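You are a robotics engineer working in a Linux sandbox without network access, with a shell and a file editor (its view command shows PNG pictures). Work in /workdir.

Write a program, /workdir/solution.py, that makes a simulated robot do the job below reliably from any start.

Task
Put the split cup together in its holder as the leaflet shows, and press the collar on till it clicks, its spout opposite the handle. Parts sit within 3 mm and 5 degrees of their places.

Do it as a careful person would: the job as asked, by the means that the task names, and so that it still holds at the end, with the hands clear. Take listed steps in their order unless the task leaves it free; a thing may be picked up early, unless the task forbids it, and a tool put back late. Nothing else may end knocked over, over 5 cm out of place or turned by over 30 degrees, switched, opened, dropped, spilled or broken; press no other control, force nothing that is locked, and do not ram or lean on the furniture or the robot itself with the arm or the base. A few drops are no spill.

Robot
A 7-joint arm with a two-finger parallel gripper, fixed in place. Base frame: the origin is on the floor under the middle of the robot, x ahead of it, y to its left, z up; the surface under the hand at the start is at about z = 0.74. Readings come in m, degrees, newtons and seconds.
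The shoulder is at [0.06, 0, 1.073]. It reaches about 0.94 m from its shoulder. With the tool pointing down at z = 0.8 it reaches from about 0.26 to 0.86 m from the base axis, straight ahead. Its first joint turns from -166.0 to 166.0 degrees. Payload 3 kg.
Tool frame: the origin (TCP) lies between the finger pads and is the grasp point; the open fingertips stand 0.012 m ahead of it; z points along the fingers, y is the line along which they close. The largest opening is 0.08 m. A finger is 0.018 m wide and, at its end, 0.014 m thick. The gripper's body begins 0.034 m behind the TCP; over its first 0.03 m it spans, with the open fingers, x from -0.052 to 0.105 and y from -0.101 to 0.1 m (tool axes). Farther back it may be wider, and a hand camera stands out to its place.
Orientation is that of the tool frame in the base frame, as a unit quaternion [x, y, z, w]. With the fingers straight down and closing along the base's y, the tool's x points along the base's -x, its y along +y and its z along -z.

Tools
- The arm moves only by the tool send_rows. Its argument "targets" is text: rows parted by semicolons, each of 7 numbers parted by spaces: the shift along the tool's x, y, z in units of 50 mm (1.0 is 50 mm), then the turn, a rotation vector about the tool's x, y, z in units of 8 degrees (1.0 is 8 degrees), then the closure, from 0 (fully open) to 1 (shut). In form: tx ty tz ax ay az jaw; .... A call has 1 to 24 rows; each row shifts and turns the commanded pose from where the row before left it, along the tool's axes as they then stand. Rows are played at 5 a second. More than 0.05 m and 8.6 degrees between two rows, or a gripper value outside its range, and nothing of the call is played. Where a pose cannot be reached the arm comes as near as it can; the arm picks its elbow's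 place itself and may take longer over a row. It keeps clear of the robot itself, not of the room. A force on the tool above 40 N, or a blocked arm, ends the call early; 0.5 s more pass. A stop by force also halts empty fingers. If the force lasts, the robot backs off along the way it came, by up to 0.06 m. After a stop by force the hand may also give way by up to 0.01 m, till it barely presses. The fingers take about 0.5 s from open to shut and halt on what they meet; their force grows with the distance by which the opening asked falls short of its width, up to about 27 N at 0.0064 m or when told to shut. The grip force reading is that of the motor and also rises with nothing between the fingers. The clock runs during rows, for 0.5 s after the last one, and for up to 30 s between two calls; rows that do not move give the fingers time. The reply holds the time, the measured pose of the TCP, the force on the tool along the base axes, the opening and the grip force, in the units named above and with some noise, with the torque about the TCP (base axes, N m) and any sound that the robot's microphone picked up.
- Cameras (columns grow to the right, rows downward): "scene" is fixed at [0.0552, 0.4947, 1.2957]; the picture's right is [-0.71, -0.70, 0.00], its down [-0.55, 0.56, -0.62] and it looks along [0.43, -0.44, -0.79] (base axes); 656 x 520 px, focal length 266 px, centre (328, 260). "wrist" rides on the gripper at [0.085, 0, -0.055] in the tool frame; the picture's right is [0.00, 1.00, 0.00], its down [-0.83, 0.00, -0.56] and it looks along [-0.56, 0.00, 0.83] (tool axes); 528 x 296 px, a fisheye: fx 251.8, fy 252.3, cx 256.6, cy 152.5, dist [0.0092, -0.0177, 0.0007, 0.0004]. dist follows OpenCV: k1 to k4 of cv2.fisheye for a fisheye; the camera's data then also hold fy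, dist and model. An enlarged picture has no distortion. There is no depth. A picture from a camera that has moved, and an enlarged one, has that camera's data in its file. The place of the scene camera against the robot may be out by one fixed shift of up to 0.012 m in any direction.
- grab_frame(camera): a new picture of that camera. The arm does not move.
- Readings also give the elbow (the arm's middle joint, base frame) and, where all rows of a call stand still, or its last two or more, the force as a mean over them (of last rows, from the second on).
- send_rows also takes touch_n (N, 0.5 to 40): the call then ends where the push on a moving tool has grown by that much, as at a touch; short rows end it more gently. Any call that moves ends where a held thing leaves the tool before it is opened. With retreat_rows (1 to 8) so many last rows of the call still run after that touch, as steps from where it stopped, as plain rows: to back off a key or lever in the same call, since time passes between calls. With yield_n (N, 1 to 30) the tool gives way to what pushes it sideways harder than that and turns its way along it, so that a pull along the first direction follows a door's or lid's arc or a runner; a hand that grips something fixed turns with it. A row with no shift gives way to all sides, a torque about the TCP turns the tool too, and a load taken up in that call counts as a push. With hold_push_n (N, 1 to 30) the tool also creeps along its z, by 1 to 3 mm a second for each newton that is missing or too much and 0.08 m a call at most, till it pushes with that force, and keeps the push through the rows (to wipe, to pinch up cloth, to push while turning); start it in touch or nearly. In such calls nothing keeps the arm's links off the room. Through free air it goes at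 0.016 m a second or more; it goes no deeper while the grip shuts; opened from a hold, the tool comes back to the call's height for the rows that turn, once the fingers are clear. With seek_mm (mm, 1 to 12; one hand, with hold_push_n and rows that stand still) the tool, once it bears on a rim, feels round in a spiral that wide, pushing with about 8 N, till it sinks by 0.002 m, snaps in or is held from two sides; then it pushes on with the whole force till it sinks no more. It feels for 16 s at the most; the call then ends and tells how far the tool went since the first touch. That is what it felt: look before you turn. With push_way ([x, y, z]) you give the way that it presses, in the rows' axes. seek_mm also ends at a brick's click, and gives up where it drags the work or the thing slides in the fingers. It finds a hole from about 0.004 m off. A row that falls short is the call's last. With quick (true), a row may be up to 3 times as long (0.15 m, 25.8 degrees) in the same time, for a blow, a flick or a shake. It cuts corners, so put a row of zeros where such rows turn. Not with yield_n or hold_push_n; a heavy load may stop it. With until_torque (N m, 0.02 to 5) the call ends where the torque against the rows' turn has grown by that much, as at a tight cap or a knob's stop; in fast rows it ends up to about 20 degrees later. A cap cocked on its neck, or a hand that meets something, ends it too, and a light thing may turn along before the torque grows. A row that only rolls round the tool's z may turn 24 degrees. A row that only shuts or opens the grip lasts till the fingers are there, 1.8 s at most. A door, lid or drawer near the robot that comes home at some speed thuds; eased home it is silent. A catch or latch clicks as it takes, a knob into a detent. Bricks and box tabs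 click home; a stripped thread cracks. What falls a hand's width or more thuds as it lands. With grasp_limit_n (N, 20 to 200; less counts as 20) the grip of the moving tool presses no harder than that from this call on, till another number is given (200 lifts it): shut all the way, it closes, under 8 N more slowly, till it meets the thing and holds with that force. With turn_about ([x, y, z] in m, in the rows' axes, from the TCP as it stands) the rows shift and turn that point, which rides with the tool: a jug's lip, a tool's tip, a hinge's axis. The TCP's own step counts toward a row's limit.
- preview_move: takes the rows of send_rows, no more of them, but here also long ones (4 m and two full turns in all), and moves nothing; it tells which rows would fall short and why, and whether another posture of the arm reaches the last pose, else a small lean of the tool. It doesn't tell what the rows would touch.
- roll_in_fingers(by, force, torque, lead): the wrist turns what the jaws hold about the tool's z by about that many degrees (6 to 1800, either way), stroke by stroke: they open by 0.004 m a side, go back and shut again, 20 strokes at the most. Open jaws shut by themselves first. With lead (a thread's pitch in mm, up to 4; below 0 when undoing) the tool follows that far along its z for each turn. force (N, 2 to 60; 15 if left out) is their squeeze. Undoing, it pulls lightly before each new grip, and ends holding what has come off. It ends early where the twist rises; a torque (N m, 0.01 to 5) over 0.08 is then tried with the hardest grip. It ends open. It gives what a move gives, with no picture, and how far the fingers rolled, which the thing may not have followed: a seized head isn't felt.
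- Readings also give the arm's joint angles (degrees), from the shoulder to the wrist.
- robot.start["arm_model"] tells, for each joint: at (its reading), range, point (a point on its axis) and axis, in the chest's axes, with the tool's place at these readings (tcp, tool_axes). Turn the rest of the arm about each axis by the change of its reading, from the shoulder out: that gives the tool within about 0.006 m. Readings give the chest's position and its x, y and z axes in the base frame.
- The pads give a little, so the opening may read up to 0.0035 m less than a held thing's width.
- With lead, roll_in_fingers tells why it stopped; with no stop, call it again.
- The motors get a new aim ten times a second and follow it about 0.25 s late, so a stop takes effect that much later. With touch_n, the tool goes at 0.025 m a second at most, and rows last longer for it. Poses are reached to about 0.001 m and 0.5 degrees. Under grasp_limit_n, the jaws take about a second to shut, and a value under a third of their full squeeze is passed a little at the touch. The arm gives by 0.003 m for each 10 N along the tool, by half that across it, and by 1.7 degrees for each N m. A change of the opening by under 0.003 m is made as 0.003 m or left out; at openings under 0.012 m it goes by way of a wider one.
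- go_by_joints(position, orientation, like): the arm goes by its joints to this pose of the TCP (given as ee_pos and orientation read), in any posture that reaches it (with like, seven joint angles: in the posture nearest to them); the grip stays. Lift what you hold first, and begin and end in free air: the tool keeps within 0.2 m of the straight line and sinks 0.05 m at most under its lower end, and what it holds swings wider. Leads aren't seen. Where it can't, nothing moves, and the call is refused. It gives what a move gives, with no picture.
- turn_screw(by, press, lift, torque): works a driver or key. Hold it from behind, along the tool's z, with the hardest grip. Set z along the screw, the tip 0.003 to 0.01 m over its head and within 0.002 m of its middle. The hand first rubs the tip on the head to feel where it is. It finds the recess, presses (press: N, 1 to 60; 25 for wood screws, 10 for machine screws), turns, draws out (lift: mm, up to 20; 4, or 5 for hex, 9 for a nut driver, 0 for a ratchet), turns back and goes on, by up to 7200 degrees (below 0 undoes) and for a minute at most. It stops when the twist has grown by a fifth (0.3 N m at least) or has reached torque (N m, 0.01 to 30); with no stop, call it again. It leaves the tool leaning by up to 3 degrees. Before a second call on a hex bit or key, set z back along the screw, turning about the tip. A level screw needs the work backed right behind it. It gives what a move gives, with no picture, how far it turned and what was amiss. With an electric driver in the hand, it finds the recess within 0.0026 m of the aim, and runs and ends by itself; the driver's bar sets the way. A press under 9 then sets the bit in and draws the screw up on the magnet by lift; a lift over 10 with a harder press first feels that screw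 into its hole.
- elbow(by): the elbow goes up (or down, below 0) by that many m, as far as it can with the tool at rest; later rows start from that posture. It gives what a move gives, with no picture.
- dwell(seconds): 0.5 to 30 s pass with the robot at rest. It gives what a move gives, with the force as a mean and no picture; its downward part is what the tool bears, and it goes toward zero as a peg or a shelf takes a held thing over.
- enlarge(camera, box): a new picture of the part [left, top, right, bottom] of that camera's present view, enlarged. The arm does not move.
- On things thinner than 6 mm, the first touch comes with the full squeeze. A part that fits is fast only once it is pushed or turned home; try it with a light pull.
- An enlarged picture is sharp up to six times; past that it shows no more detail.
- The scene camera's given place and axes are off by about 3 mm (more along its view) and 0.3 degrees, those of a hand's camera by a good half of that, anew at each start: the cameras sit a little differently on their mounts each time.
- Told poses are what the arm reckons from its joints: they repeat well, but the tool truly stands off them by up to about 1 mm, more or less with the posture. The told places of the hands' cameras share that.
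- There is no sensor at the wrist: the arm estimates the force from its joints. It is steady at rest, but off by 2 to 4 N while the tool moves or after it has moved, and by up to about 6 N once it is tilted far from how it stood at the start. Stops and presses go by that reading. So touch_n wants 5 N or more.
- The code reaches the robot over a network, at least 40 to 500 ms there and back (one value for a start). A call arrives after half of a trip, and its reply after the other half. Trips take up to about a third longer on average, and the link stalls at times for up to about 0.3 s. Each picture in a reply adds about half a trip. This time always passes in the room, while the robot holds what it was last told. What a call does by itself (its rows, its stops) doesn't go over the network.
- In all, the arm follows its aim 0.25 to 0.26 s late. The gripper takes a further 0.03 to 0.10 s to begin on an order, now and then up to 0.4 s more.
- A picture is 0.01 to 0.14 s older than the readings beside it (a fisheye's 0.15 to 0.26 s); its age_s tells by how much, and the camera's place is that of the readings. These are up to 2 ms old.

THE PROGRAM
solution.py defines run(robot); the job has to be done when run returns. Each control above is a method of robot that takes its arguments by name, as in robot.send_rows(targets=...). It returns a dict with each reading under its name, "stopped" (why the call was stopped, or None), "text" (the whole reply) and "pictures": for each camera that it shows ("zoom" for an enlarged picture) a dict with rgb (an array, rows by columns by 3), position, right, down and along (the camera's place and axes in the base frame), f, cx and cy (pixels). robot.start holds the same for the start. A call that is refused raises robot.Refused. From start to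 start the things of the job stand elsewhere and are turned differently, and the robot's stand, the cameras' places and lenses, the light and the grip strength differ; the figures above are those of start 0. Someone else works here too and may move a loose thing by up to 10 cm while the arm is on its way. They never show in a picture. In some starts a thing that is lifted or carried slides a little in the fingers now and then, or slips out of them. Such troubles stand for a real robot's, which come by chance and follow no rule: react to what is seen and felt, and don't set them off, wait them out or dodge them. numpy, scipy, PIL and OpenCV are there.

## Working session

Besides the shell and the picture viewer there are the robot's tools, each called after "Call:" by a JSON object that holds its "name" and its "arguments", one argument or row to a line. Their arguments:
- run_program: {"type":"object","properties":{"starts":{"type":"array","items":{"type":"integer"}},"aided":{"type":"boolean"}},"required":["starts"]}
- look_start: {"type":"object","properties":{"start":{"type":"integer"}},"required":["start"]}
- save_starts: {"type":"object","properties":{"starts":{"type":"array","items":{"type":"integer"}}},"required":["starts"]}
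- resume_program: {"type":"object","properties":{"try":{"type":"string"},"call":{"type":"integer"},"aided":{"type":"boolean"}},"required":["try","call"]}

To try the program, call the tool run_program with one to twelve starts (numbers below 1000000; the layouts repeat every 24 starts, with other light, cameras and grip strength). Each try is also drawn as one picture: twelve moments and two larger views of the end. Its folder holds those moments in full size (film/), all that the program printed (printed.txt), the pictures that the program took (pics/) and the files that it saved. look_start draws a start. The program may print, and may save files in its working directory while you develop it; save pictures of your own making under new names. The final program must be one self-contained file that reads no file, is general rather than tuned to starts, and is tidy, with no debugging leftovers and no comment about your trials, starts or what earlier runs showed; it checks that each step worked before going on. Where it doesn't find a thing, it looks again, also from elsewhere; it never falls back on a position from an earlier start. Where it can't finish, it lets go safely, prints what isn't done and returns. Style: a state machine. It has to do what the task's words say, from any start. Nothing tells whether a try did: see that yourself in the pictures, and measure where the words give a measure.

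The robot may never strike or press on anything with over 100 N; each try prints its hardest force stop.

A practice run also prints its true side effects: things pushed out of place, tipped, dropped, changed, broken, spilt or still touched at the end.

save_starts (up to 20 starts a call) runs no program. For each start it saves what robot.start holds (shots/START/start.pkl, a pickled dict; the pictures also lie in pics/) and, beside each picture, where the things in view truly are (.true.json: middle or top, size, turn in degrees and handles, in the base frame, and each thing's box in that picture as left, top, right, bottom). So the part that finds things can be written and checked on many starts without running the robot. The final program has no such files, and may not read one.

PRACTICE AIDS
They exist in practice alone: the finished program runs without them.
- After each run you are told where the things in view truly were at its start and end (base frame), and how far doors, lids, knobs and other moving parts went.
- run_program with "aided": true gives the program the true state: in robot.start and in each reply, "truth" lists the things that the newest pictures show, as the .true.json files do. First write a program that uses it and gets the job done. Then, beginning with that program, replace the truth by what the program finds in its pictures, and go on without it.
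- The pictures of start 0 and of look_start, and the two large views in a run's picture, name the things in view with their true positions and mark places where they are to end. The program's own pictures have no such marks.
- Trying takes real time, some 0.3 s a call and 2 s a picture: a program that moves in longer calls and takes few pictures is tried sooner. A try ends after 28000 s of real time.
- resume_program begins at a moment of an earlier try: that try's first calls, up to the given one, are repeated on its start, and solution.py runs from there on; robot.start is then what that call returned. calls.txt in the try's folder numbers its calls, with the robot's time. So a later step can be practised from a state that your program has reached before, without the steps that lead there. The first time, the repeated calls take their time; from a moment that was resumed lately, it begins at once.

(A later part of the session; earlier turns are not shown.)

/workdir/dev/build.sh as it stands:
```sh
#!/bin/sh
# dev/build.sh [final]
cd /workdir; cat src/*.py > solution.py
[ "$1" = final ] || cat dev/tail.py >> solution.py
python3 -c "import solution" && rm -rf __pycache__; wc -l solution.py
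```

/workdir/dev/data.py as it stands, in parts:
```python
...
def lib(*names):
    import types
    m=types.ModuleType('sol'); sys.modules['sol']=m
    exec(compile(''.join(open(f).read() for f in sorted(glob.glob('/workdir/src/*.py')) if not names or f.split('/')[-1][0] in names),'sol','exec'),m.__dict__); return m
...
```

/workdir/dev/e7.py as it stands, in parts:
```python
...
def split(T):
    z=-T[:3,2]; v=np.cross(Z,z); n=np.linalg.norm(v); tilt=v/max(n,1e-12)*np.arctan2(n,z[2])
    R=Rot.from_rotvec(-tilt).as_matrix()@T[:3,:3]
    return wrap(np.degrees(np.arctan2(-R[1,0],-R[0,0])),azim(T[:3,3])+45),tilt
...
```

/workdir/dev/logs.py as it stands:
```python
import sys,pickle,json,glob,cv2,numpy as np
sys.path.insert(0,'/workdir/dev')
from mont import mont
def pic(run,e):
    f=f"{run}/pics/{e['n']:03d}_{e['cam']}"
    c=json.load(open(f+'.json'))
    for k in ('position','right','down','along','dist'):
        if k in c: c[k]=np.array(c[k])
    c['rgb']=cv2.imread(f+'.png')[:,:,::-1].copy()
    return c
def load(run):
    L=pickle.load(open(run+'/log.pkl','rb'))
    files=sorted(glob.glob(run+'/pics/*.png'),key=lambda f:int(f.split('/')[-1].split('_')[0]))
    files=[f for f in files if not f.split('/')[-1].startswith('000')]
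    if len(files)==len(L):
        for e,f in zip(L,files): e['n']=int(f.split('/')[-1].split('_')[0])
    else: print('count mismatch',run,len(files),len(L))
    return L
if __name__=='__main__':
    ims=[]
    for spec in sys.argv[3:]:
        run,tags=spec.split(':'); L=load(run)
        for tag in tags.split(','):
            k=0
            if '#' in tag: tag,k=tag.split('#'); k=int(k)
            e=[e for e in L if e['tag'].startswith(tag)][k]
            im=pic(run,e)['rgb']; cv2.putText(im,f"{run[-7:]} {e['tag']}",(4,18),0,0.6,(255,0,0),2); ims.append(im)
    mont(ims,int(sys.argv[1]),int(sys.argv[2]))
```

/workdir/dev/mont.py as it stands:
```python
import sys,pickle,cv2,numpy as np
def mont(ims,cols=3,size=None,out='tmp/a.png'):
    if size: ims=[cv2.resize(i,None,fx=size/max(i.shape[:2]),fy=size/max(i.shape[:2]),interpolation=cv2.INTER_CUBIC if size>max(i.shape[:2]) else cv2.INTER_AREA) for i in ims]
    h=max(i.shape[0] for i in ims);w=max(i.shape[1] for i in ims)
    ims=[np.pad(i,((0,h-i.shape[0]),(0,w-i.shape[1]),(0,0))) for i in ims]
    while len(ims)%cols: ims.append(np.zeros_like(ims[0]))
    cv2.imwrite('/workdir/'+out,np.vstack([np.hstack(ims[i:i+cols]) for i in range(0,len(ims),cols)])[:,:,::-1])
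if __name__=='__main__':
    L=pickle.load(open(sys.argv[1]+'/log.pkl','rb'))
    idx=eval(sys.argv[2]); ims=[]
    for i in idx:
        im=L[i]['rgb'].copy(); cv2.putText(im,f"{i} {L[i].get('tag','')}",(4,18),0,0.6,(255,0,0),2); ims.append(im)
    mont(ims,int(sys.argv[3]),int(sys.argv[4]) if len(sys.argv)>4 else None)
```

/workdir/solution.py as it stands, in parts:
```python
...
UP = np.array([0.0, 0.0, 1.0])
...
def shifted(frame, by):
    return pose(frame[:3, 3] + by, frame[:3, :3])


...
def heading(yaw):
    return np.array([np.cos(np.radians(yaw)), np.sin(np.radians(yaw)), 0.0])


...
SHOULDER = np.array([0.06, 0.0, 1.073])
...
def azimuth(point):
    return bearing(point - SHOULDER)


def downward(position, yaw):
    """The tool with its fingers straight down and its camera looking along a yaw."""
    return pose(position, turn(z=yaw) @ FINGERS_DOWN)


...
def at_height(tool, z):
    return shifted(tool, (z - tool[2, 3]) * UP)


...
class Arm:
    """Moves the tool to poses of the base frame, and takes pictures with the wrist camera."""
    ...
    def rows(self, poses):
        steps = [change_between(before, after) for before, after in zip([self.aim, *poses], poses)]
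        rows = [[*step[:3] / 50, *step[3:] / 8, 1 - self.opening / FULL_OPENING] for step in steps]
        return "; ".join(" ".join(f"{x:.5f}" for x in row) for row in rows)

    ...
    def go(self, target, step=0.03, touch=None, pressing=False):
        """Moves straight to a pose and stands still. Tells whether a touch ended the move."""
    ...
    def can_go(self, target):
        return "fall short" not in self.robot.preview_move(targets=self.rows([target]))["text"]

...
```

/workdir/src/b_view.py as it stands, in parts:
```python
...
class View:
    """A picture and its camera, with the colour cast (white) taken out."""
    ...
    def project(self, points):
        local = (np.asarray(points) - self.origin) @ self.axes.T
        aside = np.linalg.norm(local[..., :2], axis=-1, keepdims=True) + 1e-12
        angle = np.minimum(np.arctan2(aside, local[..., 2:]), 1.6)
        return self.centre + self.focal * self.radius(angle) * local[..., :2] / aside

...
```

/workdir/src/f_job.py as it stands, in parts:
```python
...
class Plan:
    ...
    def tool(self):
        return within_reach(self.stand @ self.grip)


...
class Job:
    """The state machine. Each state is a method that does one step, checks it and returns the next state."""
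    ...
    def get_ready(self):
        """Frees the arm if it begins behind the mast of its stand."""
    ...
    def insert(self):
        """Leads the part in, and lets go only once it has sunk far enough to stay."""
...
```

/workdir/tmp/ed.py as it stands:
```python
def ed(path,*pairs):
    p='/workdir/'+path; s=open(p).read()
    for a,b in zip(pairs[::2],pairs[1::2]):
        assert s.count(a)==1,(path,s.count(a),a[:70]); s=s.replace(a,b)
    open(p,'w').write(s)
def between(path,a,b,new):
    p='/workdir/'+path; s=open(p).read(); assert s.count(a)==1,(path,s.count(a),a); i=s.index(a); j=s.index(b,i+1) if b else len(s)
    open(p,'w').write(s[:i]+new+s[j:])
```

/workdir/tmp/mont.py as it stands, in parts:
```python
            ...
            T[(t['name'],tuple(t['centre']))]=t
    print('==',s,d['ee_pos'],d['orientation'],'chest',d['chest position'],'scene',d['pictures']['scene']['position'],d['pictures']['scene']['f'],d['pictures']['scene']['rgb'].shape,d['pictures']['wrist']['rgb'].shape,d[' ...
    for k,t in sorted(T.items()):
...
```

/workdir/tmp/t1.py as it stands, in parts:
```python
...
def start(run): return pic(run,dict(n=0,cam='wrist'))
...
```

```bash
cd /workdir; python3 dev/sum.py 026 12
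```

```text
43 OK t330  lon:sG.faaglAI. col:faaglAI.P. | lon/grasp#21 sup 0.51
111 OK t295  lon:sG.faglAIR. | lon/lift#23 slid -11.7 | lon/insert#30 STOP stopped in row 9: the held thing left the tool; the commanded pos
112 OK t289 
113 OK t282 
114 OK t314 
115 OK t302  med:faglAIR.faglAI. | med/insert#54 STOP stopped in row 8: the held thing left the tool; the commanded pos | sho/lift#92 slid -11.8 | sho/lift#117 slid -9.5
116 FAIL Not done: long divider, medium divider, medium divider, short divider, short div t25 c lon:RsRsRsRsRsRsRsRsX | lon/survey#4 REFUSED go_by_joints it found no way there; nothing moved | lon/survey#7 REFUSED go_by_joints it found no way there; nothing moved | lon/survey#10 OFF [-9.6, 15.5, 0.3, -0.1, -0.2, -2.4] [-7.2, -84.3, 71.5, 127.3, 74. | lon/survey#10 REFUSED go_by_joints it found no way there; nothing moved | lon/survey#13 REFUSED go_by_joints it found no way there; nothing moved
117 OK t367  lon:sG.faaglAI. han:fagfaglAI.
118 OK t301  | med/lift#46 slid -13.4
119 OK t342 
120 OK t339  | lon/grasp#19 sup 0.43
121 OK t320  han:faglAI.H.
```

```bash
cd /workdir; cat runs/026_start116/out.txt | head -40; grep -A6 "insert long" runs/026_start111/out.txt; grep -m1 -A6 "insert medium" runs/026_start115/out.txt
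```

```text
get_ready long divider #0 t0
recover long divider #2 t2
survey long divider #2 t2
recover long divider #3 t6
survey long divider #3 t6
recover long divider #4 t7
survey long divider #4 t7
   REFUSED go_by_joints it found no way there; nothing moved
recover long divider #7 t12
survey long divider #7 t12
   REFUSED go_by_joints it found no way there; nothing moved
recover long divider #10 t16
survey long divider #10 t16
   OFF [-9.6, 15.5, 0.3, -0.1, -0.2, -2.4] [-7.2, -84.3, 71.5, 127.3, 74.2, 101.0, -49.5]
   REFUSED go_by_joints it found no way there; nothing moved
recover long divider #13 t19
survey long divider #13 t19
   REFUSED go_by_joints it found no way there; nothing moved
recover long divider #16 t24
survey long divider #16 t24
recover long divider #17 t25
survey long divider #17 t25
give_up long divider #17 t25
Not done: long divider, medium divider, medium divider, short divider, short divider, handle, collar
END t25 calls 17
insert long divider #30 t46
   mouth [-0.2, 0.2, 2.6]  [0.3, 0.1, 0.0]
   STOP stopped in row 9: the held thing left the tool; the commanded pose is now the measured one [0.6303, 0.4122, 0.8383] [0.4, 0.7, 1.8]
recover long divider #33 t52
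inspect long divider #34 t53
   cup [629.8, 412.8] -45.04 mount [1.9, -0.6, 0.2]
find medium divider #36 t54
insert medium divider #54 t82
   mouth [0.5, -0.0, 2.0]  [0.1, -0.1, 0.0]
   STOP stopped in row 8: the held thing left the tool; the commanded pose is now the measured one [0.5367, 0.3872, 0.8283] [-2.1, 0.6, 1.1]
recover medium divider #57 t88
inspect medium divider #58 t89
   cup [524.1, 376.1] -45.28 mount [-1.7, 1.0, -0.6]
find medium divider #60 t90
```

View /workdir/runs/026_start116/film.png

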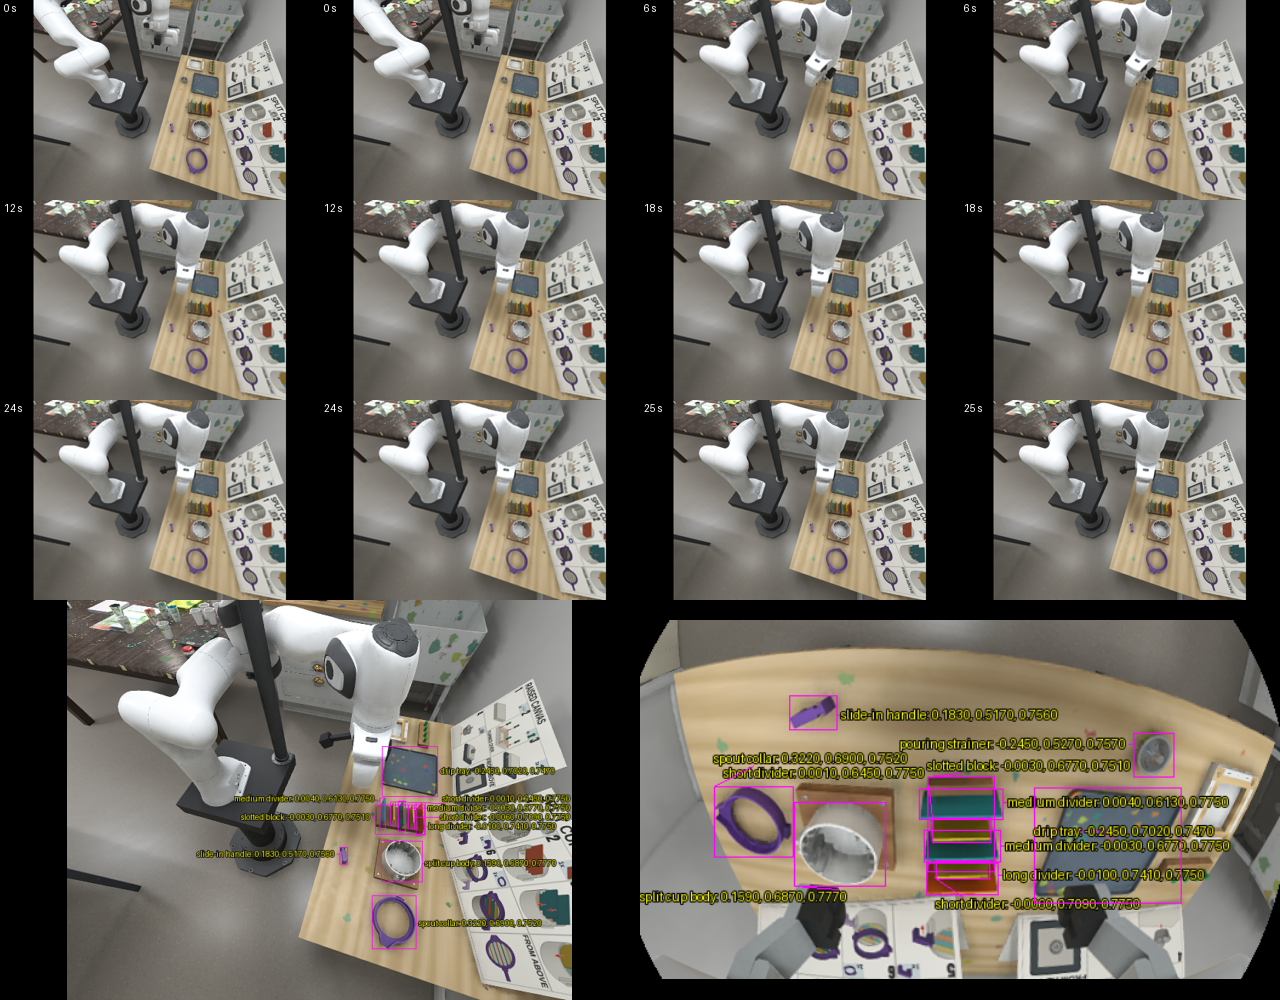

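Call:
{"name": "save_starts", "arguments": {
  "starts": [116]
}}

```text
shots/116: start.pkl, pics/000_scene.true.json, pics/000_wrist.true.json
```

Call:
{"name": "save_starts", "arguments": {
  "starts": [200,201,202,203,204,205,206,207,208,209,210,211,212,213,214,215,216,217,218,219]
}}

```text
shots/200: start.pkl, pics/000_scene.true.json, pics/000_wrist.true.json
shots/201: start.pkl, pics/000_scene.true.json, pics/000_wrist.true.json
shots/202: start.pkl, pics/000_scene.true.json, pics/000_wrist.true.json
shots/203: start.pkl, pics/000_scene.true.json, pics/000_wrist.true.json
shots/204: start.pkl, pics/000_scene.true.json, pics/000_wrist.true.json
shots/205: start.pkl, pics/000_scene.true.json, pics/000_wrist.true.json
shots/206: start.pkl, pics/000_scene.true.json, pics/000_wrist.true.json
shots/207: start.pkl, pics/000_scene.true.json, pics/000_wrist.true.json
shots/208: start.pkl, pics/000_scene.true.json, pics/000_wrist.true.json
shots/209: start.pkl, pics/000_scene.true.json, pics/000_wrist.true.json
shots/210: start.pkl, pics/000_scene.true.json, pics/000_wrist.true.json
shots/211: start.pkl, pics/000_scene.true.json, pics/000_wrist.true.json
shots/212: start.pkl, pics/000_scene.true.json, pics/000_wrist.true.json
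shots/213: start.pkl, pics/000_scene.true.json, pics/000_wrist.true.json
shots/214: start.pkl, pics/000_scene.true.json, pics/000_wrist.true.json
shots/215: start.pkl, pics/000_scene.true.json, pics/000_wrist.true.json
shots/216: start.pkl, pics/000_scene.true.json, pics/000_wrist.true.json
shots/217: start.pkl, pics/000_scene.true.json, pics/000_wrist.true.json
shots/218: start.pkl, pics/000_scene.true.json, pics/000_wrist.true.json
shots/219: start.pkl, pics/000_scene.true.json, pics/000_wrist.true.json
```

Call:
{"name": "save_starts", "arguments": {
  "starts": [220,221,222,223,224,225,226,227,228,229,230,231,232,233,234,235,236,237,238,239]
}}

```text
shots/220: start.pkl, pics/000_scene.true.json, pics/000_wrist.true.json
shots/221: start.pkl, pics/000_scene.true.json, pics/000_wrist.true.json
shots/222: start.pkl, pics/000_scene.true.json, pics/000_wrist.true.json
shots/223: start.pkl, pics/000_scene.true.json, pics/000_wrist.true.json
shots/224: start.pkl, pics/000_scene.true.json, pics/000_wrist.true.json
shots/225: start.pkl, pics/000_scene.true.json, pics/000_wrist.true.json
shots/226: start.pkl, pics/000_scene.true.json, pics/000_wrist.true.json
shots/227: start.pkl, pics/000_scene.true.json, pics/000_wrist.true.json
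shots/228: start.pkl, pics/000_scene.true.json, pics/000_wrist.true.json
shots/229: start.pkl, pics/000_scene.true.json, pics/000_wrist.true.json
shots/230: start.pkl, pics/000_scene.true.json, pics/000_wrist.true.json
shots/231: start.pkl, pics/000_scene.true.json, pics/000_wrist.true.json
shots/232: start.pkl, pics/000_scene.true.json, pics/000_wrist.true.json
shots/233: start.pkl, pics/000_scene.true.json, pics/000_wrist.true.json
shots/234: start.pkl, pics/000_scene.true.json, pics/000_wrist.true.json
shots/235: start.pkl, pics/000_scene.true.json, pics/000_wrist.true.json
shots/236: start.pkl, pics/000_scene.true.json, pics/000_wrist.true.json
shots/237: start.pkl, pics/000_scene.true.json, pics/000_wrist.true.json
shots/238: start.pkl, pics/000_scene.true.json, pics/000_wrist.true.json
shots/239: start.pkl, pics/000_scene.true.json, pics/000_wrist.true.json
```

Call:
{"name": "save_starts", "arguments": {
  "starts": [241,244,245,248,250,252,253,260,263,265,268,269,272,274,276,277,284,287,289,292]
}}

```text
shots/241: start.pkl, pics/000_scene.true.json, pics/000_wrist.true.json
shots/244: start.pkl, pics/000_scene.true.json, pics/000_wrist.true.json
shots/245: start.pkl, pics/000_scene.true.json, pics/000_wrist.true.json
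shots/248: start.pkl, pics/000_scene.true.json, pics/000_wrist.true.json
shots/250: start.pkl, pics/000_scene.true.json, pics/000_wrist.true.json
shots/252: start.pkl, pics/000_scene.true.json, pics/000_wrist.true.json
shots/253: start.pkl, pics/000_scene.true.json, pics/000_wrist.true.json
shots/260: start.pkl, pics/000_scene.true.json, pics/000_wrist.true.json
shots/263: start.pkl, pics/000_scene.true.json, pics/000_wrist.true.json
shots/265: start.pkl, pics/000_scene.true.json, pics/000_wrist.true.json
shots/268: start.pkl, pics/000_scene.true.json, pics/000_wrist.true.json
shots/269: start.pkl, pics/000_scene.true.json, pics/000_wrist.true.json
shots/272: start.pkl, pics/000_scene.true.json, pics/000_wrist.true.json
shots/274: start.pkl, pics/000_scene.true.json, pics/000_wrist.true.json
shots/276: start.pkl, pics/000_scene.true.json, pics/000_wrist.true.json
shots/277: start.pkl, pics/000_scene.true.json, pics/000_wrist.true.json
shots/284: start.pkl, pics/000_scene.true.json, pics/000_wrist.true.json
shots/287: start.pkl, pics/000_scene.true.json, pics/000_wrist.true.json
shots/289: start.pkl, pics/000_scene.true.json, pics/000_wrist.true.json
shots/292: start.pkl, pics/000_scene.true.json, pics/000_wrist.true.json
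```

```bash
cd /workdir; cat > tmp/st.py <<'EOF'
import glob,pickle,numpy as np
R=[]
for f in glob.glob('shots/*/start.pkl'):
    s=pickle.load(open(f,'rb')); n=int(f.split('/')[1]); p=np.array(s['ee_pos']); az=np.degrees(np.arctan2(p[1],p[0]-.06))
    R.append((az,n,n%24,p.round(2).tolist(),np.round(s['joint angles']).astype(int).tolist(),np.round(s['elbow'],2).tolist(),np.round(s['pictures']['scene']['position'],2).tolist()))
R.sort()
print(len(R),[round(r[0]) for r in R])
for r in R:
    if r[0]>100 or abs(r[4][2])>20: print('%.0f'%r[0],*r[1:])
EOF
python3 tmp/st.py
```

```text
105 [-42, -8, -6, -5, 0, 8, 8, 11, 11, 12, 13, 16, 19, 20, 21, 22, 30, 31, 31, 32, 32, 32, 34, 37, 37, 38, 39, 40, 40, 42, 42, 42, 44, 44, 45, 46, 48, 48, 49, 52, 54, 54, 55, 57, 60, 62, 63, 64, 67, 68, 70, 73, 74, 75, 76, 77, 78, 78, 79, 80, 83, 83, 84, 84, 86, 86, 86, 88, 88, 91, 93, 94, 94, 96, 98, 99, 99, 99, 99, 99, 101, 106, 106, 107, 108, 110, 110, 111, 111, 112, 113, 113, 114, 117, 118, 121, 121, 123, 124, 124, 125, 126, 127, 129, 130]
88 250 10 [0.07, 0.47, 1.05] [64, -14, 23, 135, 6, 58, 83] [0.03, 0.01, 1.4] [0.05, 0.64, 1.29]
91 58 10 [0.05, 0.42, 1.06] [66, -24, 24, 144, 11, 59, 82] [0.0, -0.04, 1.39] [0.22, 0.65, 1.45]
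93 13 13 [0.04, 0.4, 1.07] [65, -28, 26, 144, 13, 62, 82] [-0.01, -0.06, 1.39] [0.05, 0.64, 1.29]
94 21 21 [0.03, 0.38, 1.08] [68, -33, 24, 147, 14, 64, 82] [-0.01, -0.09, 1.38] [0.4, 0.64, 1.45]
96 241 1 [0.01, 0.46, 1.07] [49, -20, 44, 134, 16, 61, 84] [-0.02, 0.0, 1.39] [0.39, 0.51, 1.46]
98 277 13 [0.01, 0.39, 1.02] [60, -30, 37, 150, 21, 56, 81] [-0.03, -0.06, 1.38] [0.4, 0.65, 1.46]
99 224 8 [-0.01, 0.49, 1.1] [52, -15, 43, 126, 11, 66, 90] [0.0, 0.02, 1.39] [0.4, 0.65, 1.45]
99 76 4 [-0.0, 0.41, 1.06] [57, -28, 39, 142, 20, 62, 83] [-0.03, -0.05, 1.38] [0.39, 0.65, 1.3]
99 252 12 [-0.01, 0.47, 1.02] [46, -15, 52, 137, 14, 54, 88] [-0.01, 0.02, 1.39] [0.05, 0.65, 1.29]
99 244 4 [-0.01, 0.43, 1.01] [53, -20, 45, 144, 18, 52, 85] [-0.02, -0.01, 1.39] [0.05, 0.65, 1.45]
99 4 4 [-0.02, 0.5, 1.06] [22, -22, 72, 126, 24, 63, 82] [-0.06, 0.04, 1.38] [0.4, 0.5, 1.45]
101 200 8 [-0.04, 0.5, 1.11] [30, -20, 65, 122, 20, 69, 86] [-0.04, 0.03, 1.38] [0.39, 0.5, 1.45]
106 215 23 [-0.08, 0.48, 1.06] [40, -18, 62, 128, 18, 62, 93] [-0.03, 0.02, 1.39] [0.4, 0.65, 1.45]
106 284 20 [-0.07, 0.46, 1.04] [47, -18, 57, 134, 18, 57, 93] [-0.03, 0.01, 1.39] [0.22, 0.65, 1.45]
107 276 12 [-0.08, 0.45, 1.06] [58, -16, 47, 133, 14, 59, 96] [-0.01, 0.0, 1.39] [0.39, 0.5, 1.3]
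108 239 23 [-0.12, 0.54, 1.02] [121, 7, -13, 117, 2, 56, 107] [0.02, 0.11, 1.38] [0.39, 0.65, 1.3]
110 202 10 [-0.12, 0.52, 1.0] [124, 5, -14, 123, 2, 52, 108] [0.02, 0.1, 1.38] [0.05, 0.5, 1.29]
110 217 1 [-0.12, 0.49, 1.09] [61, -9, 47, 123, 7, 63, 104] [0.01, 0.04, 1.39] [0.21, 0.5, 1.45]
111 289 1 [-0.11, 0.44, 1.03] [75, -13, 35, 137, 9, 54, 104] [0.01, 0.01, 1.4] [0.05, 0.65, 1.45]
111 269 5 [-0.14, 0.5, 1.03] [110, 1, 1, 123, 0, 56, 111] [0.03, 0.08, 1.39] [0.05, 0.5, 1.45]
112 68 20 [-0.1, 0.4, 1.06] [99, -19, 12, 141, 5, 58, 108] [0.05, -0.03, 1.4] [0.39, 0.5, 1.3]
113 253 13 [-0.14, 0.46, 1.1] [84, -11, 28, 126, 6, 64, 109] [0.02, 0.02, 1.4] [0.39, 0.65, 1.46]
113 49 1 [-0.13, 0.44, 1.03] [86, -9, 27, 134, 5, 54, 110] [0.03, 0.03, 1.4] [0.39, 0.51, 1.46]
114 56 8 [-0.16, 0.5, 1.02] [118, 2, -5, 123, 0, 54, 114] [0.02, 0.09, 1.39] [0.05, 0.65, 1.45]
117 34 10 [-0.17, 0.46, 1.09] [104, -7, 12, 123, 2, 64, 115] [0.03, 0.04, 1.4] [0.39, 0.5, 1.45]
118 1 1 [-0.18, 0.45, 1.08] [120, -7, -2, 125, 0, 62, 118] [0.04, 0.04, 1.4] [0.05, 0.65, 1.45]
121 29 5 [-0.17, 0.38, 1.1] [58, -37, 54, 134, 31, 73, 95] [-0.08, -0.09, 1.35] [0.22, 0.65, 1.45]
121 274 10 [-0.15, 0.35, 1.02] [61, -39, 57, 146, 37, 63, 92] [-0.08, -0.11, 1.35] [0.39, 0.5, 1.45]
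123 71 23 [-0.18, 0.37, 1.05] [54, -39, 62, 138, 37, 67, 94] [-0.1, -0.09, 1.34] [0.05, 0.65, 1.45]
124 32 8 [-0.19, 0.37, 1.08] [54, -42, 61, 135, 38, 73, 94] [-0.11, -0.1, 1.33] [0.05, 0.5, 1.45]
124 53 5 [-0.19, 0.36, 1.06] [55, -41, 62, 136, 38, 70, 95] [-0.1, -0.1, 1.34] [0.05, 0.64, 1.45]
125 116 20 [-0.18, 0.33, 1.06] [58, -48, 59, 142, 41, 73, 92] [-0.11, -0.14, 1.32] [0.39, 0.5, 1.45]
126 77 5 [-0.2, 0.36, 1.0] [52, -38, 70, 141, 41, 62, 95] [-0.11, -0.09, 1.34] [0.05, 0.65, 1.45]
127 236 20 [-0.22, 0.37, 1.01] [51, -35, 72, 137, 39, 62, 98] [-0.1, -0.08, 1.35] [0.05, 0.65, 1.45]
129 245 5 [-0.23, 0.36, 1.02] [51, -40, 72, 136, 42, 66, 97] [-0.12, -0.09, 1.33] [0.05, 0.65, 1.45]
130 265 1 [-0.23, 0.34, 1.0] [65, -27, 63, 142, 30, 55, 108] [-0.05, -0.07, 1.37] [0.39, 0.51, 1.3]
```

```bash
cd /workdir; cat > tmp/m1.py <<'EOF'
import sys,pickle; sys.path.insert(0,'dev')
from data import *
S=lib(); ims=[]
for n in (116,265,274,245,29,1):
    s=pickle.load(open(f'shots/{n}/start.pkl','rb')); p=s['pictures']['scene']; v=S.View(p,np.ones(3)); im=p['rgb'].copy()
    for z in np.arange(0.7,1.5,.05):
        u=v.project(np.array([-.165,.19,z])); cv2.circle(im,(int(u[0]),int(u[1])),2,(255,0,0),-1)
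    cv2.putText(im,str(n),(4,20),0,.7,(255,0,0),2); ims.append(im)
    if n==116: print(s['arm_model'])
mont(ims,3,600)
EOF
python3 tmp/m1.py
```

```text
{'at': [58.47, -47.53, 58.58, 142.17, 41.34, 72.73, 91.54], 'range': [[-164.0, 164.0], [-99.0, 99.0], [-164.0, 164.0], [6.0, 174.0], [-164.0, 164.0], [-33.0, 179.0], [-209.0, 119.0]], 'point': [[0.06, 0.0, 0.0], [0.06, 0.0, 0.0], [-0.0619, -0.1987, 0.2134], [-0.1067, -0.1371, 0.2451], [-0.1726, 0.2462, 0.1901], [-0.1726, 0.2462, 0.1901], [-0.1753, 0.334, 0.083]], 'axis': [[0.0, 0.0, 1.0], [-0.8524, 0.5229, 0.0], [-0.3857, -0.6287, 0.6753], [-0.7457, -0.2186, -0.6294], [-0.0286, 0.9543, -0.2975], [-0.9996, -0.0294, 0.0016], [-0.0016, -0.0007, -1.0]], 'slides': [False, False, False, False, False, False, False], 'tcp': [-0.1755, 0.334, -0.017], 'tool_axes': [[-1.0, -0.0025, 0.0016], [-0.0025, 1.0, -0.0007], [-0.0016, -0.0007, -1.0]]}
```

View /workdir/tmp/a.png

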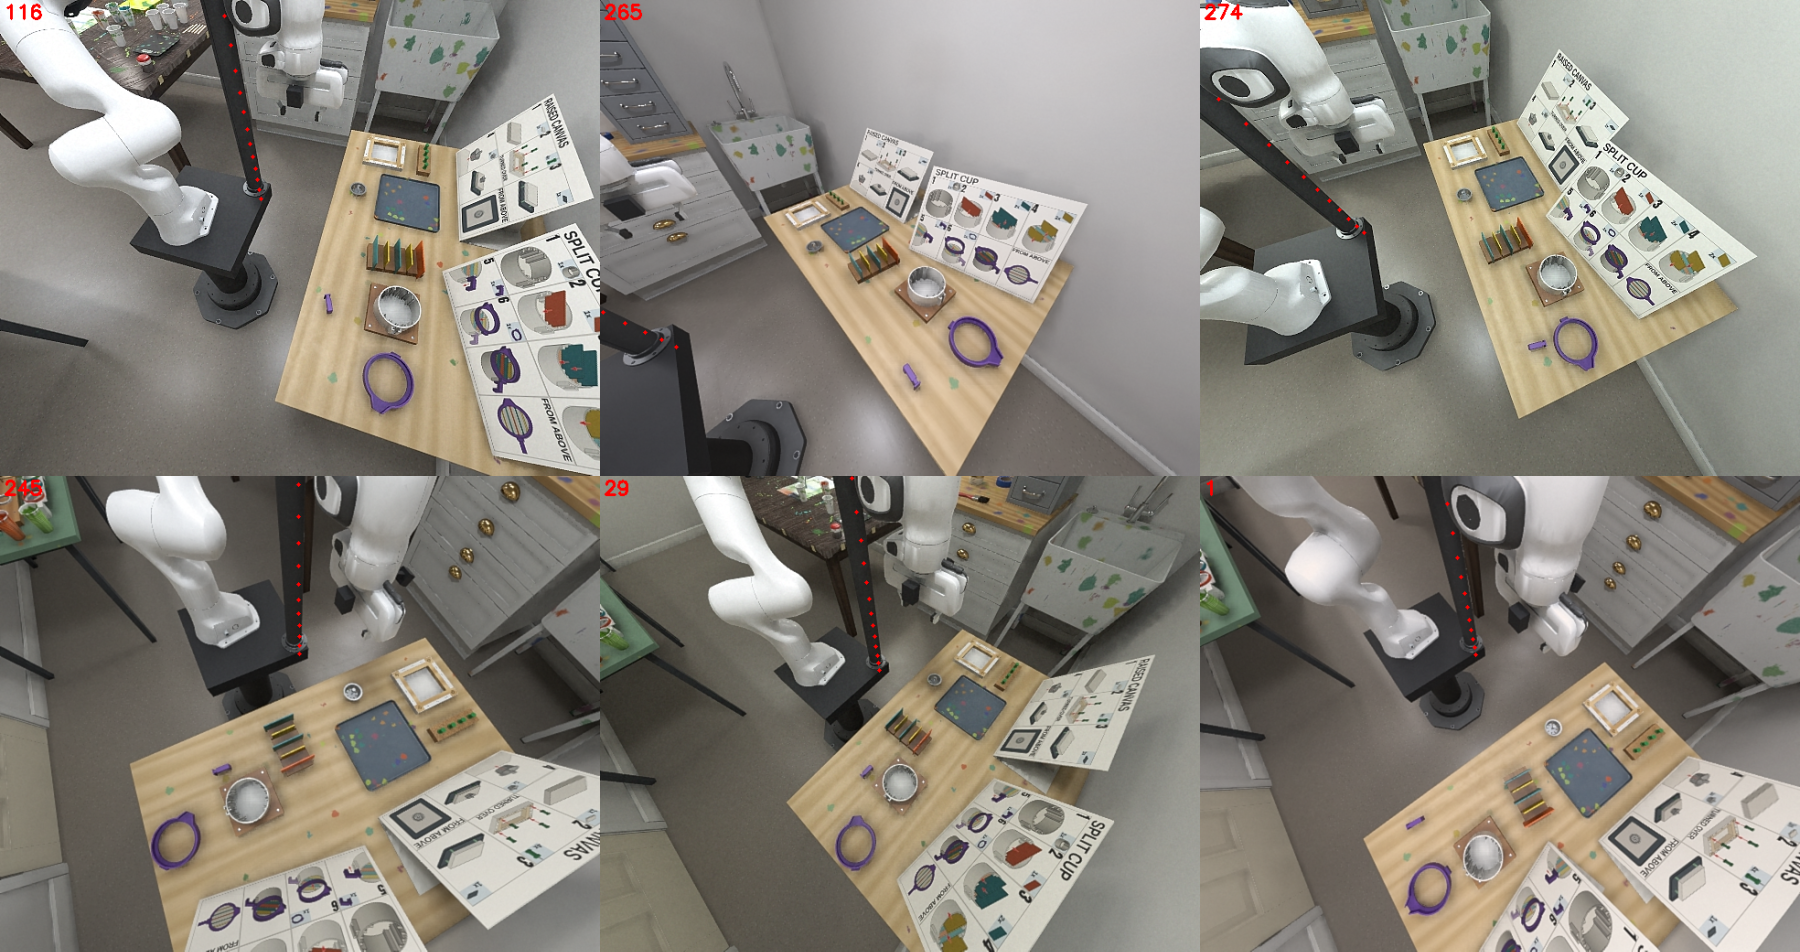

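```bash
cd /workdir; cat > tmp/p1.py <<'EOF'
import sys; sys.path.insert(0,'/workdir/tmp')
from ed import *
between('src/f_job.py','    # Azimuth, distance from','    NUDGES','''    # Azimuth, distance from the shoulder's axis, height and yaw: off the mast, over the shoulder and to the front.
    WAY_ROUND_MAST = [(138, 0.46, 1.1, 20), (150, 0.5, 1.2, 90), (170, 0.42, 1.28, 130), (175, 0.25, 1.32, 140),
                      (175, 0.08, 1.32, 130), (60, 0.15, 1.32, 80), (70, 0.45, 1.1, 70)]
''')
between('src/f_job.py','    def get_ready(self):','    def survey','''    def get_ready(self):
        """Frees the arm if it begins behind the mast of its stand."""
        def station(side, distance, z, yaw):
            return at_height(downward(SHOULDER + distance * heading(side), yaw), z)

        if abs(azimuth(self.arm.tool[:3, 3])) < 90 or self.arm.can_go(station(40, 0.45, 1.05, 40)):
            return self.survey
        for waypoint in self.WAY_ROUND_MAST:
            with suppress(Mishap):
                self.arm.go(station(*waypoint))
        return self.get_ready

''')
EOF
python3 tmp/p1.py; dev/build.sh; cat >> solution.py <<'EOF'
Job.gauge=lambda self: print('GAUGE',_ST['rep']['joint angles'])
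_play=Arm.play
def _play2(self,*a,**k):
    try: return _play(self,*a,**k)
    except Mishap as e: print('   OFF mishap',e,_ST['rep']['ee_pos'],_ST['rep']['joint angles']); raise
Arm.play=_play2
EOF
```

```text
1217 solution.py
```

Call:
{"name": "run_program", "arguments": {
  "starts": [116,265,274,245,236,77,71,29]
}}

```text
start 116: the program ran to its end; ended at 33 s after 22 calls; force stops 0; side effects: none; picture: runs/031_start116/film.png
truly, at the start (base frame, m): short divider middle [-0.006, 0.709, 0.775], turned 6.0 degrees; medium divider middle [0.004, 0.613, 0.775], turned 6.0 degrees; long divider middle [-0.01, 0.741, 0.775], turned 6.0 degrees; medium divider middle [-0.003, 0.677, 0.775], turned 6.0 degrees; short divider middle [0.001, 0.645, 0.775], turned 6.0 degrees; slide-in handle middle [0.183, 0.517, 0.756], turned 23.0 degrees; spout collar middle [0.322, 0.69, 0.752], turned 166.0 degrees; pouring strainer middle [-0.245, 0.527, 0.757], turned 0.0 degrees
truly, at the end (base frame, m): short divider middle [-0.006, 0.709, 0.775], turned 6.0 degrees; medium divider middle [0.004, 0.613, 0.775], turned 6.0 degrees; long divider middle [-0.01, 0.741, 0.775], turned 6.0 degrees; medium divider middle [-0.003, 0.677, 0.775], turned 6.0 degrees; short divider middle [0.001, 0.645, 0.775], turned 6.0 degrees; slide-in handle middle [0.183, 0.517, 0.756], turned 23.0 degrees; spout collar middle [0.322, 0.69, 0.752], turned 166.0 degrees; split cup body middle [0.159, 0.687, 0.777], turned 0.0 degrees; slotted block middle [-0.003, 0.677, 0.751], turned 6.0 degrees
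GAUGE [90.8, 4.0, -8.9, 121.5, 0.7, 54.5, -0.4] END t32 calls 22

start 265: the program ran to its end; ended at 23 s after 14 calls; force stops 0; side effects: none; picture: runs/031_start265/film.png
truly, at the start (base frame, m): short divider middle [0.018, 0.774, 0.775], turned -9.0 degrees; medium divider middle [0.003, 0.679, 0.775], turned -9.0 degrees; long divider middle [0.023, 0.805, 0.775], turned -9.0 degrees; medium divider middle [0.013, 0.742, 0.775], turned -9.0 degrees; short divider middle [0.008, 0.711, 0.775], turned -9.0 degrees; slide-in handle middle [0.329, 0.603, 0.756], turned 172.0 degrees; spout collar middle [0.383, 0.771, 0.752], turned -176.0 degrees; pouring strainer middle [-0.195, 0.627, 0.757], turned 0.0 degrees
truly, at the end (base frame, m): short divider middle [0.018, 0.774, 0.775], turned -9.0 degrees; medium divider middle [0.003, 0.679, 0.775], turned -9.0 degrees; long divider middle [0.023, 0.805, 0.775], turned -9.0 degrees; medium divider middle [0.013, 0.742, 0.775], turned -9.0 degrees; short divider middle [0.008, 0.711, 0.775], turned -9.0 degrees; slide-in handle middle [0.329, 0.603, 0.756], turned 172.0 degrees; spout collar middle [0.383, 0.771, 0.752], turned -176.0 degrees; split cup body middle [0.209, 0.787, 0.777], turned 0.0 degrees; slotted block middle [0.013, 0.742, 0.751], turned -9.0 degrees; split cup leaflet middle [0.215, 1.03, 0.873], turned 15.0 degrees
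GAUGE [81.2, 21.3, -2.2, 97.3, 0.9, 61.4, -0.6] END t23 calls 14

start 274: the program ran to its end; ended at 24 s after 14 calls; force stops 0; side effects: none; picture: runs/031_start274/film.png
truly, at the start (base frame, m): short divider middle [0.091, 0.677, 0.775], turned 3.0 degrees; medium divider middle [0.096, 0.581, 0.775], turned 3.0 degrees; long divider middle [0.09, 0.709, 0.775], turned 3.0 degrees; medium divider middle [0.093, 0.645, 0.775], turned 3.0 degrees; short divider middle [0.094, 0.613, 0.775], turned 3.0 degrees; slide-in handle middle [0.404, 0.606, 0.756], turned -99.0 degrees; spout collar middle [0.436, 0.707, 0.752], turned 180.0 degrees; pouring strainer middle [-0.145, 0.577, 0.757], turned 0.0 degrees
truly, at the end (base frame, m): short divider middle [0.091, 0.677, 0.775], turned 3.0 degrees; medium divider middle [0.096, 0.581, 0.775], turned 3.0 degrees; long divider middle [0.09, 0.709, 0.775], turned 3.0 degrees; medium divider middle [0.093, 0.645, 0.775], turned 3.0 degrees; short divider middle [0.094, 0.613, 0.775], turned 3.0 degrees; slide-in handle middle [0.404, 0.606, 0.756], turned -99.0 degrees; spout collar middle [0.436, 0.707, 0.752], turned 180.0 degrees; split cup body middle [0.259, 0.737, 0.777], turned 0.0 degrees; slotted block middle [0.093, 0.645, 0.751], turned 3.0 degrees; split cup leaflet middle [0.225, 0.955, 0.873], turned 12.0 degrees
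GAUGE [77.5, 14.8, -2.6, 106.8, 0.8, 58.2, -0.6] END t23 calls 14

start 245: the program ran to its end; ended at 24 s after 14 calls; force stops 0; side effects: none; picture: runs/031_start245/film.png
truly, at the start (base frame, m): short divider middle [0.003, 0.524, 0.775], turned 0.0 degrees; medium divider middle [0.003, 0.428, 0.775], turned 0.0 degrees; long divider middle [0.003, 0.556, 0.775], turned 0.0 degrees; medium divider middle [0.003, 0.492, 0.775], turned 0.0 degrees; short divider middle [0.003, 0.46, 0.775], turned 0.0 degrees; slide-in handle middle [0.198, 0.479, 0.756], turned 177.0 degrees; spout collar middle [0.359, 0.595, 0.752], turned 44.0 degrees; pouring strainer middle [-0.245, 0.427, 0.757], turned 0.0 degrees; drip tray middle [-0.245, 0.602, 0.747], turned 0.0 degrees; slotted block middle [0.003, 0.492, 0.751], turned 0.0 degrees; small white canvas middle [-0.465, 0.497, 0.748], turned 0.0 degrees
truly, at the end (base frame, m): short divider middle [0.003, 0.524, 0.775], turned 0.0 degrees; medium divider middle [0.003, 0.428, 0.775], turned 0.0 degrees; long divider middle [0.003, 0.556, 0.775], turned 0.0 degrees; medium divider middle [0.003, 0.492, 0.775], turned 0.0 degrees; short divider middle [0.003, 0.46, 0.775], turned 0.0 degrees; slide-in handle middle [0.198, 0.479, 0.756], turned 177.0 degrees; spout collar middle [0.359, 0.595, 0.752], turned 44.0 degrees; split cup body middle [0.159, 0.587, 0.777], turned 0.0 degrees; slotted block middle [0.003, 0.492, 0.751], turned 0.0 degrees
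GAUGE [78.2, -13.2, 2.4, 141.5, 0.7, 51.5, -0.7] END t23 calls 14

start 236: the program ran to its end; ended at 25 s after 14 calls; force stops 0; side effects: none; picture: runs/031_start236/film.png
truly, at the start (base frame, m): short divider middle [-0.006, 0.709, 0.775], turned 6.0 degrees; medium divider middle [0.004, 0.613, 0.775], turned 6.0 degrees; long divider middle [-0.01, 0.741, 0.775], turned 6.0 degrees; medium divider middle [-0.003, 0.677, 0.775], turned 6.0 degrees; short divider middle [0.001, 0.645, 0.775], turned 6.0 degrees; slide-in handle middle [0.183, 0.517, 0.756], turned 23.0 degrees; spout collar middle [0.322, 0.69, 0.752], turned 166.0 degrees; pouring strainer middle [-0.245, 0.527, 0.757], turned 0.0 degrees; small white canvas middle [-0.465, 0.597, 0.748], turned 0.0 degrees; drip tray middle [-0.245, 0.702, 0.747], turned 0.0 degrees
truly, at the end (base frame, m): short divider middle [-0.006, 0.709, 0.775], turned 6.0 degrees; medium divider middle [0.004, 0.613, 0.775], turned 6.0 degrees; long divider middle [-0.01, 0.741, 0.775], turned 6.0 degrees; medium divider middle [-0.003, 0.677, 0.775], turned 6.0 degrees; short divider middle [0.001, 0.645, 0.775], turned 6.0 degrees; slide-in handle middle [0.183, 0.517, 0.756], turned 23.0 degrees; spout collar middle [0.322, 0.69, 0.752], turned 166.0 degrees; split cup body middle [0.159, 0.687, 0.777], turned 0.0 degrees; slotted block middle [-0.003, 0.677, 0.751], turned 6.0 degrees
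GAUGE [87.6, 4.2, -5.9, 121.0, 0.2, 55.2, -0.3] END t24 calls 14

start 77: the program ran to its end; ended at 31 s after 15 calls; force stops 0; side effects: none; picture: runs/031_start77/film.png
truly, at the start (base frame, m): short divider middle [0.003, 0.524, 0.775], turned 0.0 degrees; medium divider middle [0.003, 0.428, 0.775], turned 0.0 degrees; long divider middle [0.004, 0.556, 0.775], turned 0.0 degrees; medium divider middle [0.003, 0.492, 0.775], turned 0.0 degrees; short divider middle [0.003, 0.46, 0.775], turned 0.0 degrees; slide-in handle middle [0.198, 0.479, 0.756], turned 177.0 degrees; spout collar middle [0.36, 0.595, 0.752], turned 44.0 degrees; pouring strainer middle [-0.245, 0.427, 0.757], turned 0.0 degrees; slotted block middle [0.003, 0.492, 0.751], turned 0.0 degrees; drip tray middle [-0.245, 0.602, 0.747], turned 0.0 degrees; small white canvas middle [-0.465, 0.497, 0.748], turned 0.0 degrees
truly, at the end (base frame, m): short divider middle [0.003, 0.524, 0.775], turned 0.0 degrees; medium divider middle [0.003, 0.428, 0.775], turned 0.0 degrees; long divider middle [0.004, 0.556, 0.775], turned 0.0 degrees; medium divider middle [0.003, 0.492, 0.775], turned 0.0 degrees; short divider middle [0.003, 0.46, 0.775], turned 0.0 degrees; slide-in handle middle [0.198, 0.479, 0.756], turned 177.0 degrees; spout collar middle [0.36, 0.595, 0.752], turned 44.0 degrees; split cup body middle [0.159, 0.587, 0.777], turned 0.0 degrees; slotted block middle [0.003, 0.492, 0.751], turned 0.0 degrees
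GAUGE [78.3, -13.0, 2.6, 141.3, 1.0, 52.0, -0.8] END t30 calls 15

start 71: the program ran to its end; ended at 26 s after 14 calls; force stops 0; side effects: none; picture: runs/031_start71/film.png
truly, at the start (base frame, m): short divider middle [0.019, 0.709, 0.775], turned 29.0 degrees; medium divider middle [0.065, 0.624, 0.775], turned 29.0 degrees; long divider middle [0.004, 0.737, 0.775], turned 29.0 degrees; medium divider middle [0.035, 0.681, 0.775], turned 29.0 degrees; short divider middle [0.05, 0.653, 0.775], turned 29.0 degrees; slide-in handle middle [0.393, 0.503, 0.756], turned -64.0 degrees; spout collar middle [0.376, 0.697, 0.752], turned -161.0 degrees; pouring strainer middle [-0.195, 0.477, 0.757], turned 0.0 degrees; drip tray middle [-0.195, 0.652, 0.747], turned 0.0 degrees; small white canvas middle [-0.415, 0.547, 0.748], turned 0.0 degrees
truly, at the end (base frame, m): short divider middle [0.019, 0.709, 0.775], turned 29.0 degrees; medium divider middle [0.065, 0.624, 0.775], turned 29.0 degrees; long divider middle [0.004, 0.737, 0.775], turned 29.0 degrees; medium divider middle [0.035, 0.681, 0.775], turned 29.0 degrees; short divider middle [0.05, 0.653, 0.775], turned 29.0 degrees; slide-in handle middle [0.393, 0.503, 0.756], turned -64.0 degrees; spout collar middle [0.376, 0.697, 0.752], turned -161.0 degrees; split cup body middle [0.209, 0.637, 0.777], turned 0.0 degrees; slotted block middle [0.035, 0.681, 0.751], turned 29.0 degrees
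GAUGE [77.8, -2.4, -0.4, 129.4, -0.4, 52.9, 0.3] END t25 calls 14

start 29: the program ran to its end; ended at 23 s after 14 calls; force stops 0; side effects: none; picture: runs/031_start29/film.png
truly, at the start (base frame, m): short divider middle [0.003, 0.524, 0.775], turned 0.0 degrees; medium divider middle [0.003, 0.428, 0.775], turned 0.0 degrees; long divider middle [0.004, 0.556, 0.775], turned 0.0 degrees; medium divider middle [0.003, 0.492, 0.775], turned 0.0 degrees; short divider middle [0.003, 0.46, 0.775], turned 0.0 degrees; slide-in handle middle [0.198, 0.479, 0.756], turned 177.0 degrees; spout collar middle [0.36, 0.595, 0.752], turned 44.0 degrees; pouring strainer middle [-0.245, 0.427, 0.757], turned 0.0 degrees; slotted block middle [0.003, 0.492, 0.751], turned 0.0 degrees; drip tray middle [-0.245, 0.602, 0.747], turned 0.0 degrees
truly, at the end (base frame, m): short divider middle [0.003, 0.524, 0.775], turned 0.0 degrees; medium divider middle [0.003, 0.428, 0.775], turned 0.0 degrees; long divider middle [0.004, 0.556, 0.775], turned 0.0 degrees; medium divider middle [0.003, 0.492, 0.775], turned 0.0 degrees; short divider middle [0.003, 0.46, 0.775], turned 0.0 degrees; slide-in handle middle [0.198, 0.479, 0.756], turned 177.0 degrees; spout collar middle [0.36, 0.595, 0.752], turned 44.0 degrees; split cup body middle [0.159, 0.587, 0.777], turned 0.0 degrees; slotted block middle [0.003, 0.492, 0.751], turned 0.0 degrees
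GAUGE [77.2, -12.1, 3.3, 140.2, 1.0, 52.3, -1.1] END t23 calls 14
```

```bash
cd /workdir; for r in runs/027_*; do echo $r; cat $r/out.txt | cut -c1-160 | head -14; done
```

```text
runs/027_*cat: 'runs/027_*/out.txt': No such file or directory
```

```bash
cd /workdir; for r in runs/031_*; do echo $r; cat $r/out.txt | cut -c1-160 | head -14 | grep -v "^END\|^GAUGE"; done
```

```text
runs/031_start116
get_ready long divider #0 t0
   OFF mishap fell short [-0.179, 0.3328, 1.0568] [58.7, -47.5, 58.7, 141.9, 41.3, 72.9, 91.5]
   OFF mishap fell short [-0.179, 0.3328, 1.0569] [58.7, -47.5, 58.7, 141.9, 41.3, 72.9, 91.5]
   OFF mishap fell short [-0.179, 0.3328, 1.0569] [58.7, -47.5, 58.7, 141.9, 41.3, 72.9, 91.5]
   OFF mishap fell short [-0.179, 0.3328, 1.0569] [58.7, -47.5, 58.7, 141.9, 41.3, 72.9, 91.5]
   OFF mishap fell short [-0.179, 0.3328, 1.0569] [58.7, -47.5, 58.7, 141.9, 41.3, 72.9, 91.5]
   OFF mishap fell short [-0.179, 0.3328, 1.0569] [58.7, -47.5, 58.7, 141.9, 41.3, 72.9, 91.5]
   OFF mishap fell short [-0.1134, 0.3482, 1.0646] [57.3, -46.5, 52.0, 145.1, 37.1, 71.9, 72.9]
get_ready long divider #8 t8
get_ready long divider #16 t27
survey long divider #16 t27
runs/031_start236
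get_ready long divider #0 t0
get_ready long divider #8 t17
survey long divider #8 t17
runs/031_start245
get_ready long divider #0 t0
get_ready long divider #8 t18
survey long divider #8 t18
runs/031_start265
get_ready long divider #0 t0
get_ready long divider #8 t17
survey long divider #8 t17
runs/031_start274
get_ready long divider #0 t0
get_ready long divider #8 t18
survey long divider #8 t18
runs/031_start29
get_ready long divider #0 t0
get_ready long divider #8 t18
survey long divider #8 t18
runs/031_start71
get_ready long divider #0 t0
get_ready long divider #8 t19
survey long divider #8 t19
runs/031_start77
get_ready long divider #0 t0
get_ready long divider #8 t19
survey long divider #8 t19
   OFF mishap fell short [-0.0599, 0.281, 1.0783] [120.4, -46.9, -7.8, 158.3, -3.5, 67.5, 115.0]
recover long divider #9 t22
survey long divider #9 t22
```

```bash
cd /workdir; dev/build.sh; cat >> solution.py <<'EOF'
def run(robot):
    a=Arm(robot); o=[]
    for dz in (0,.03):
      for d in (0.02,0.06):
        o.append('dz %.2f d %.2f '%(dz,d)+' '.join('%d:%d'%(h,a.can_go(shifted(a.tool,d*heading(h)+dz*UP))) for h in range(0,360,30)))
    o.append(robot.preview_move(targets=a.rows([shifted(a.tool,.06*heading(150))]))['text'][:400])
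    for by in (.05,-.05,-.05):
        try: r=robot.elbow(by=by); o.append(str((by,r['joint angles'],r['elbow'],r['stopped'])))
        except robot.Refused as e: o.append(str(e))
    open('out.txt','w').write('\n'.join(o))
EOF
```

```text
1217 solution.py
```

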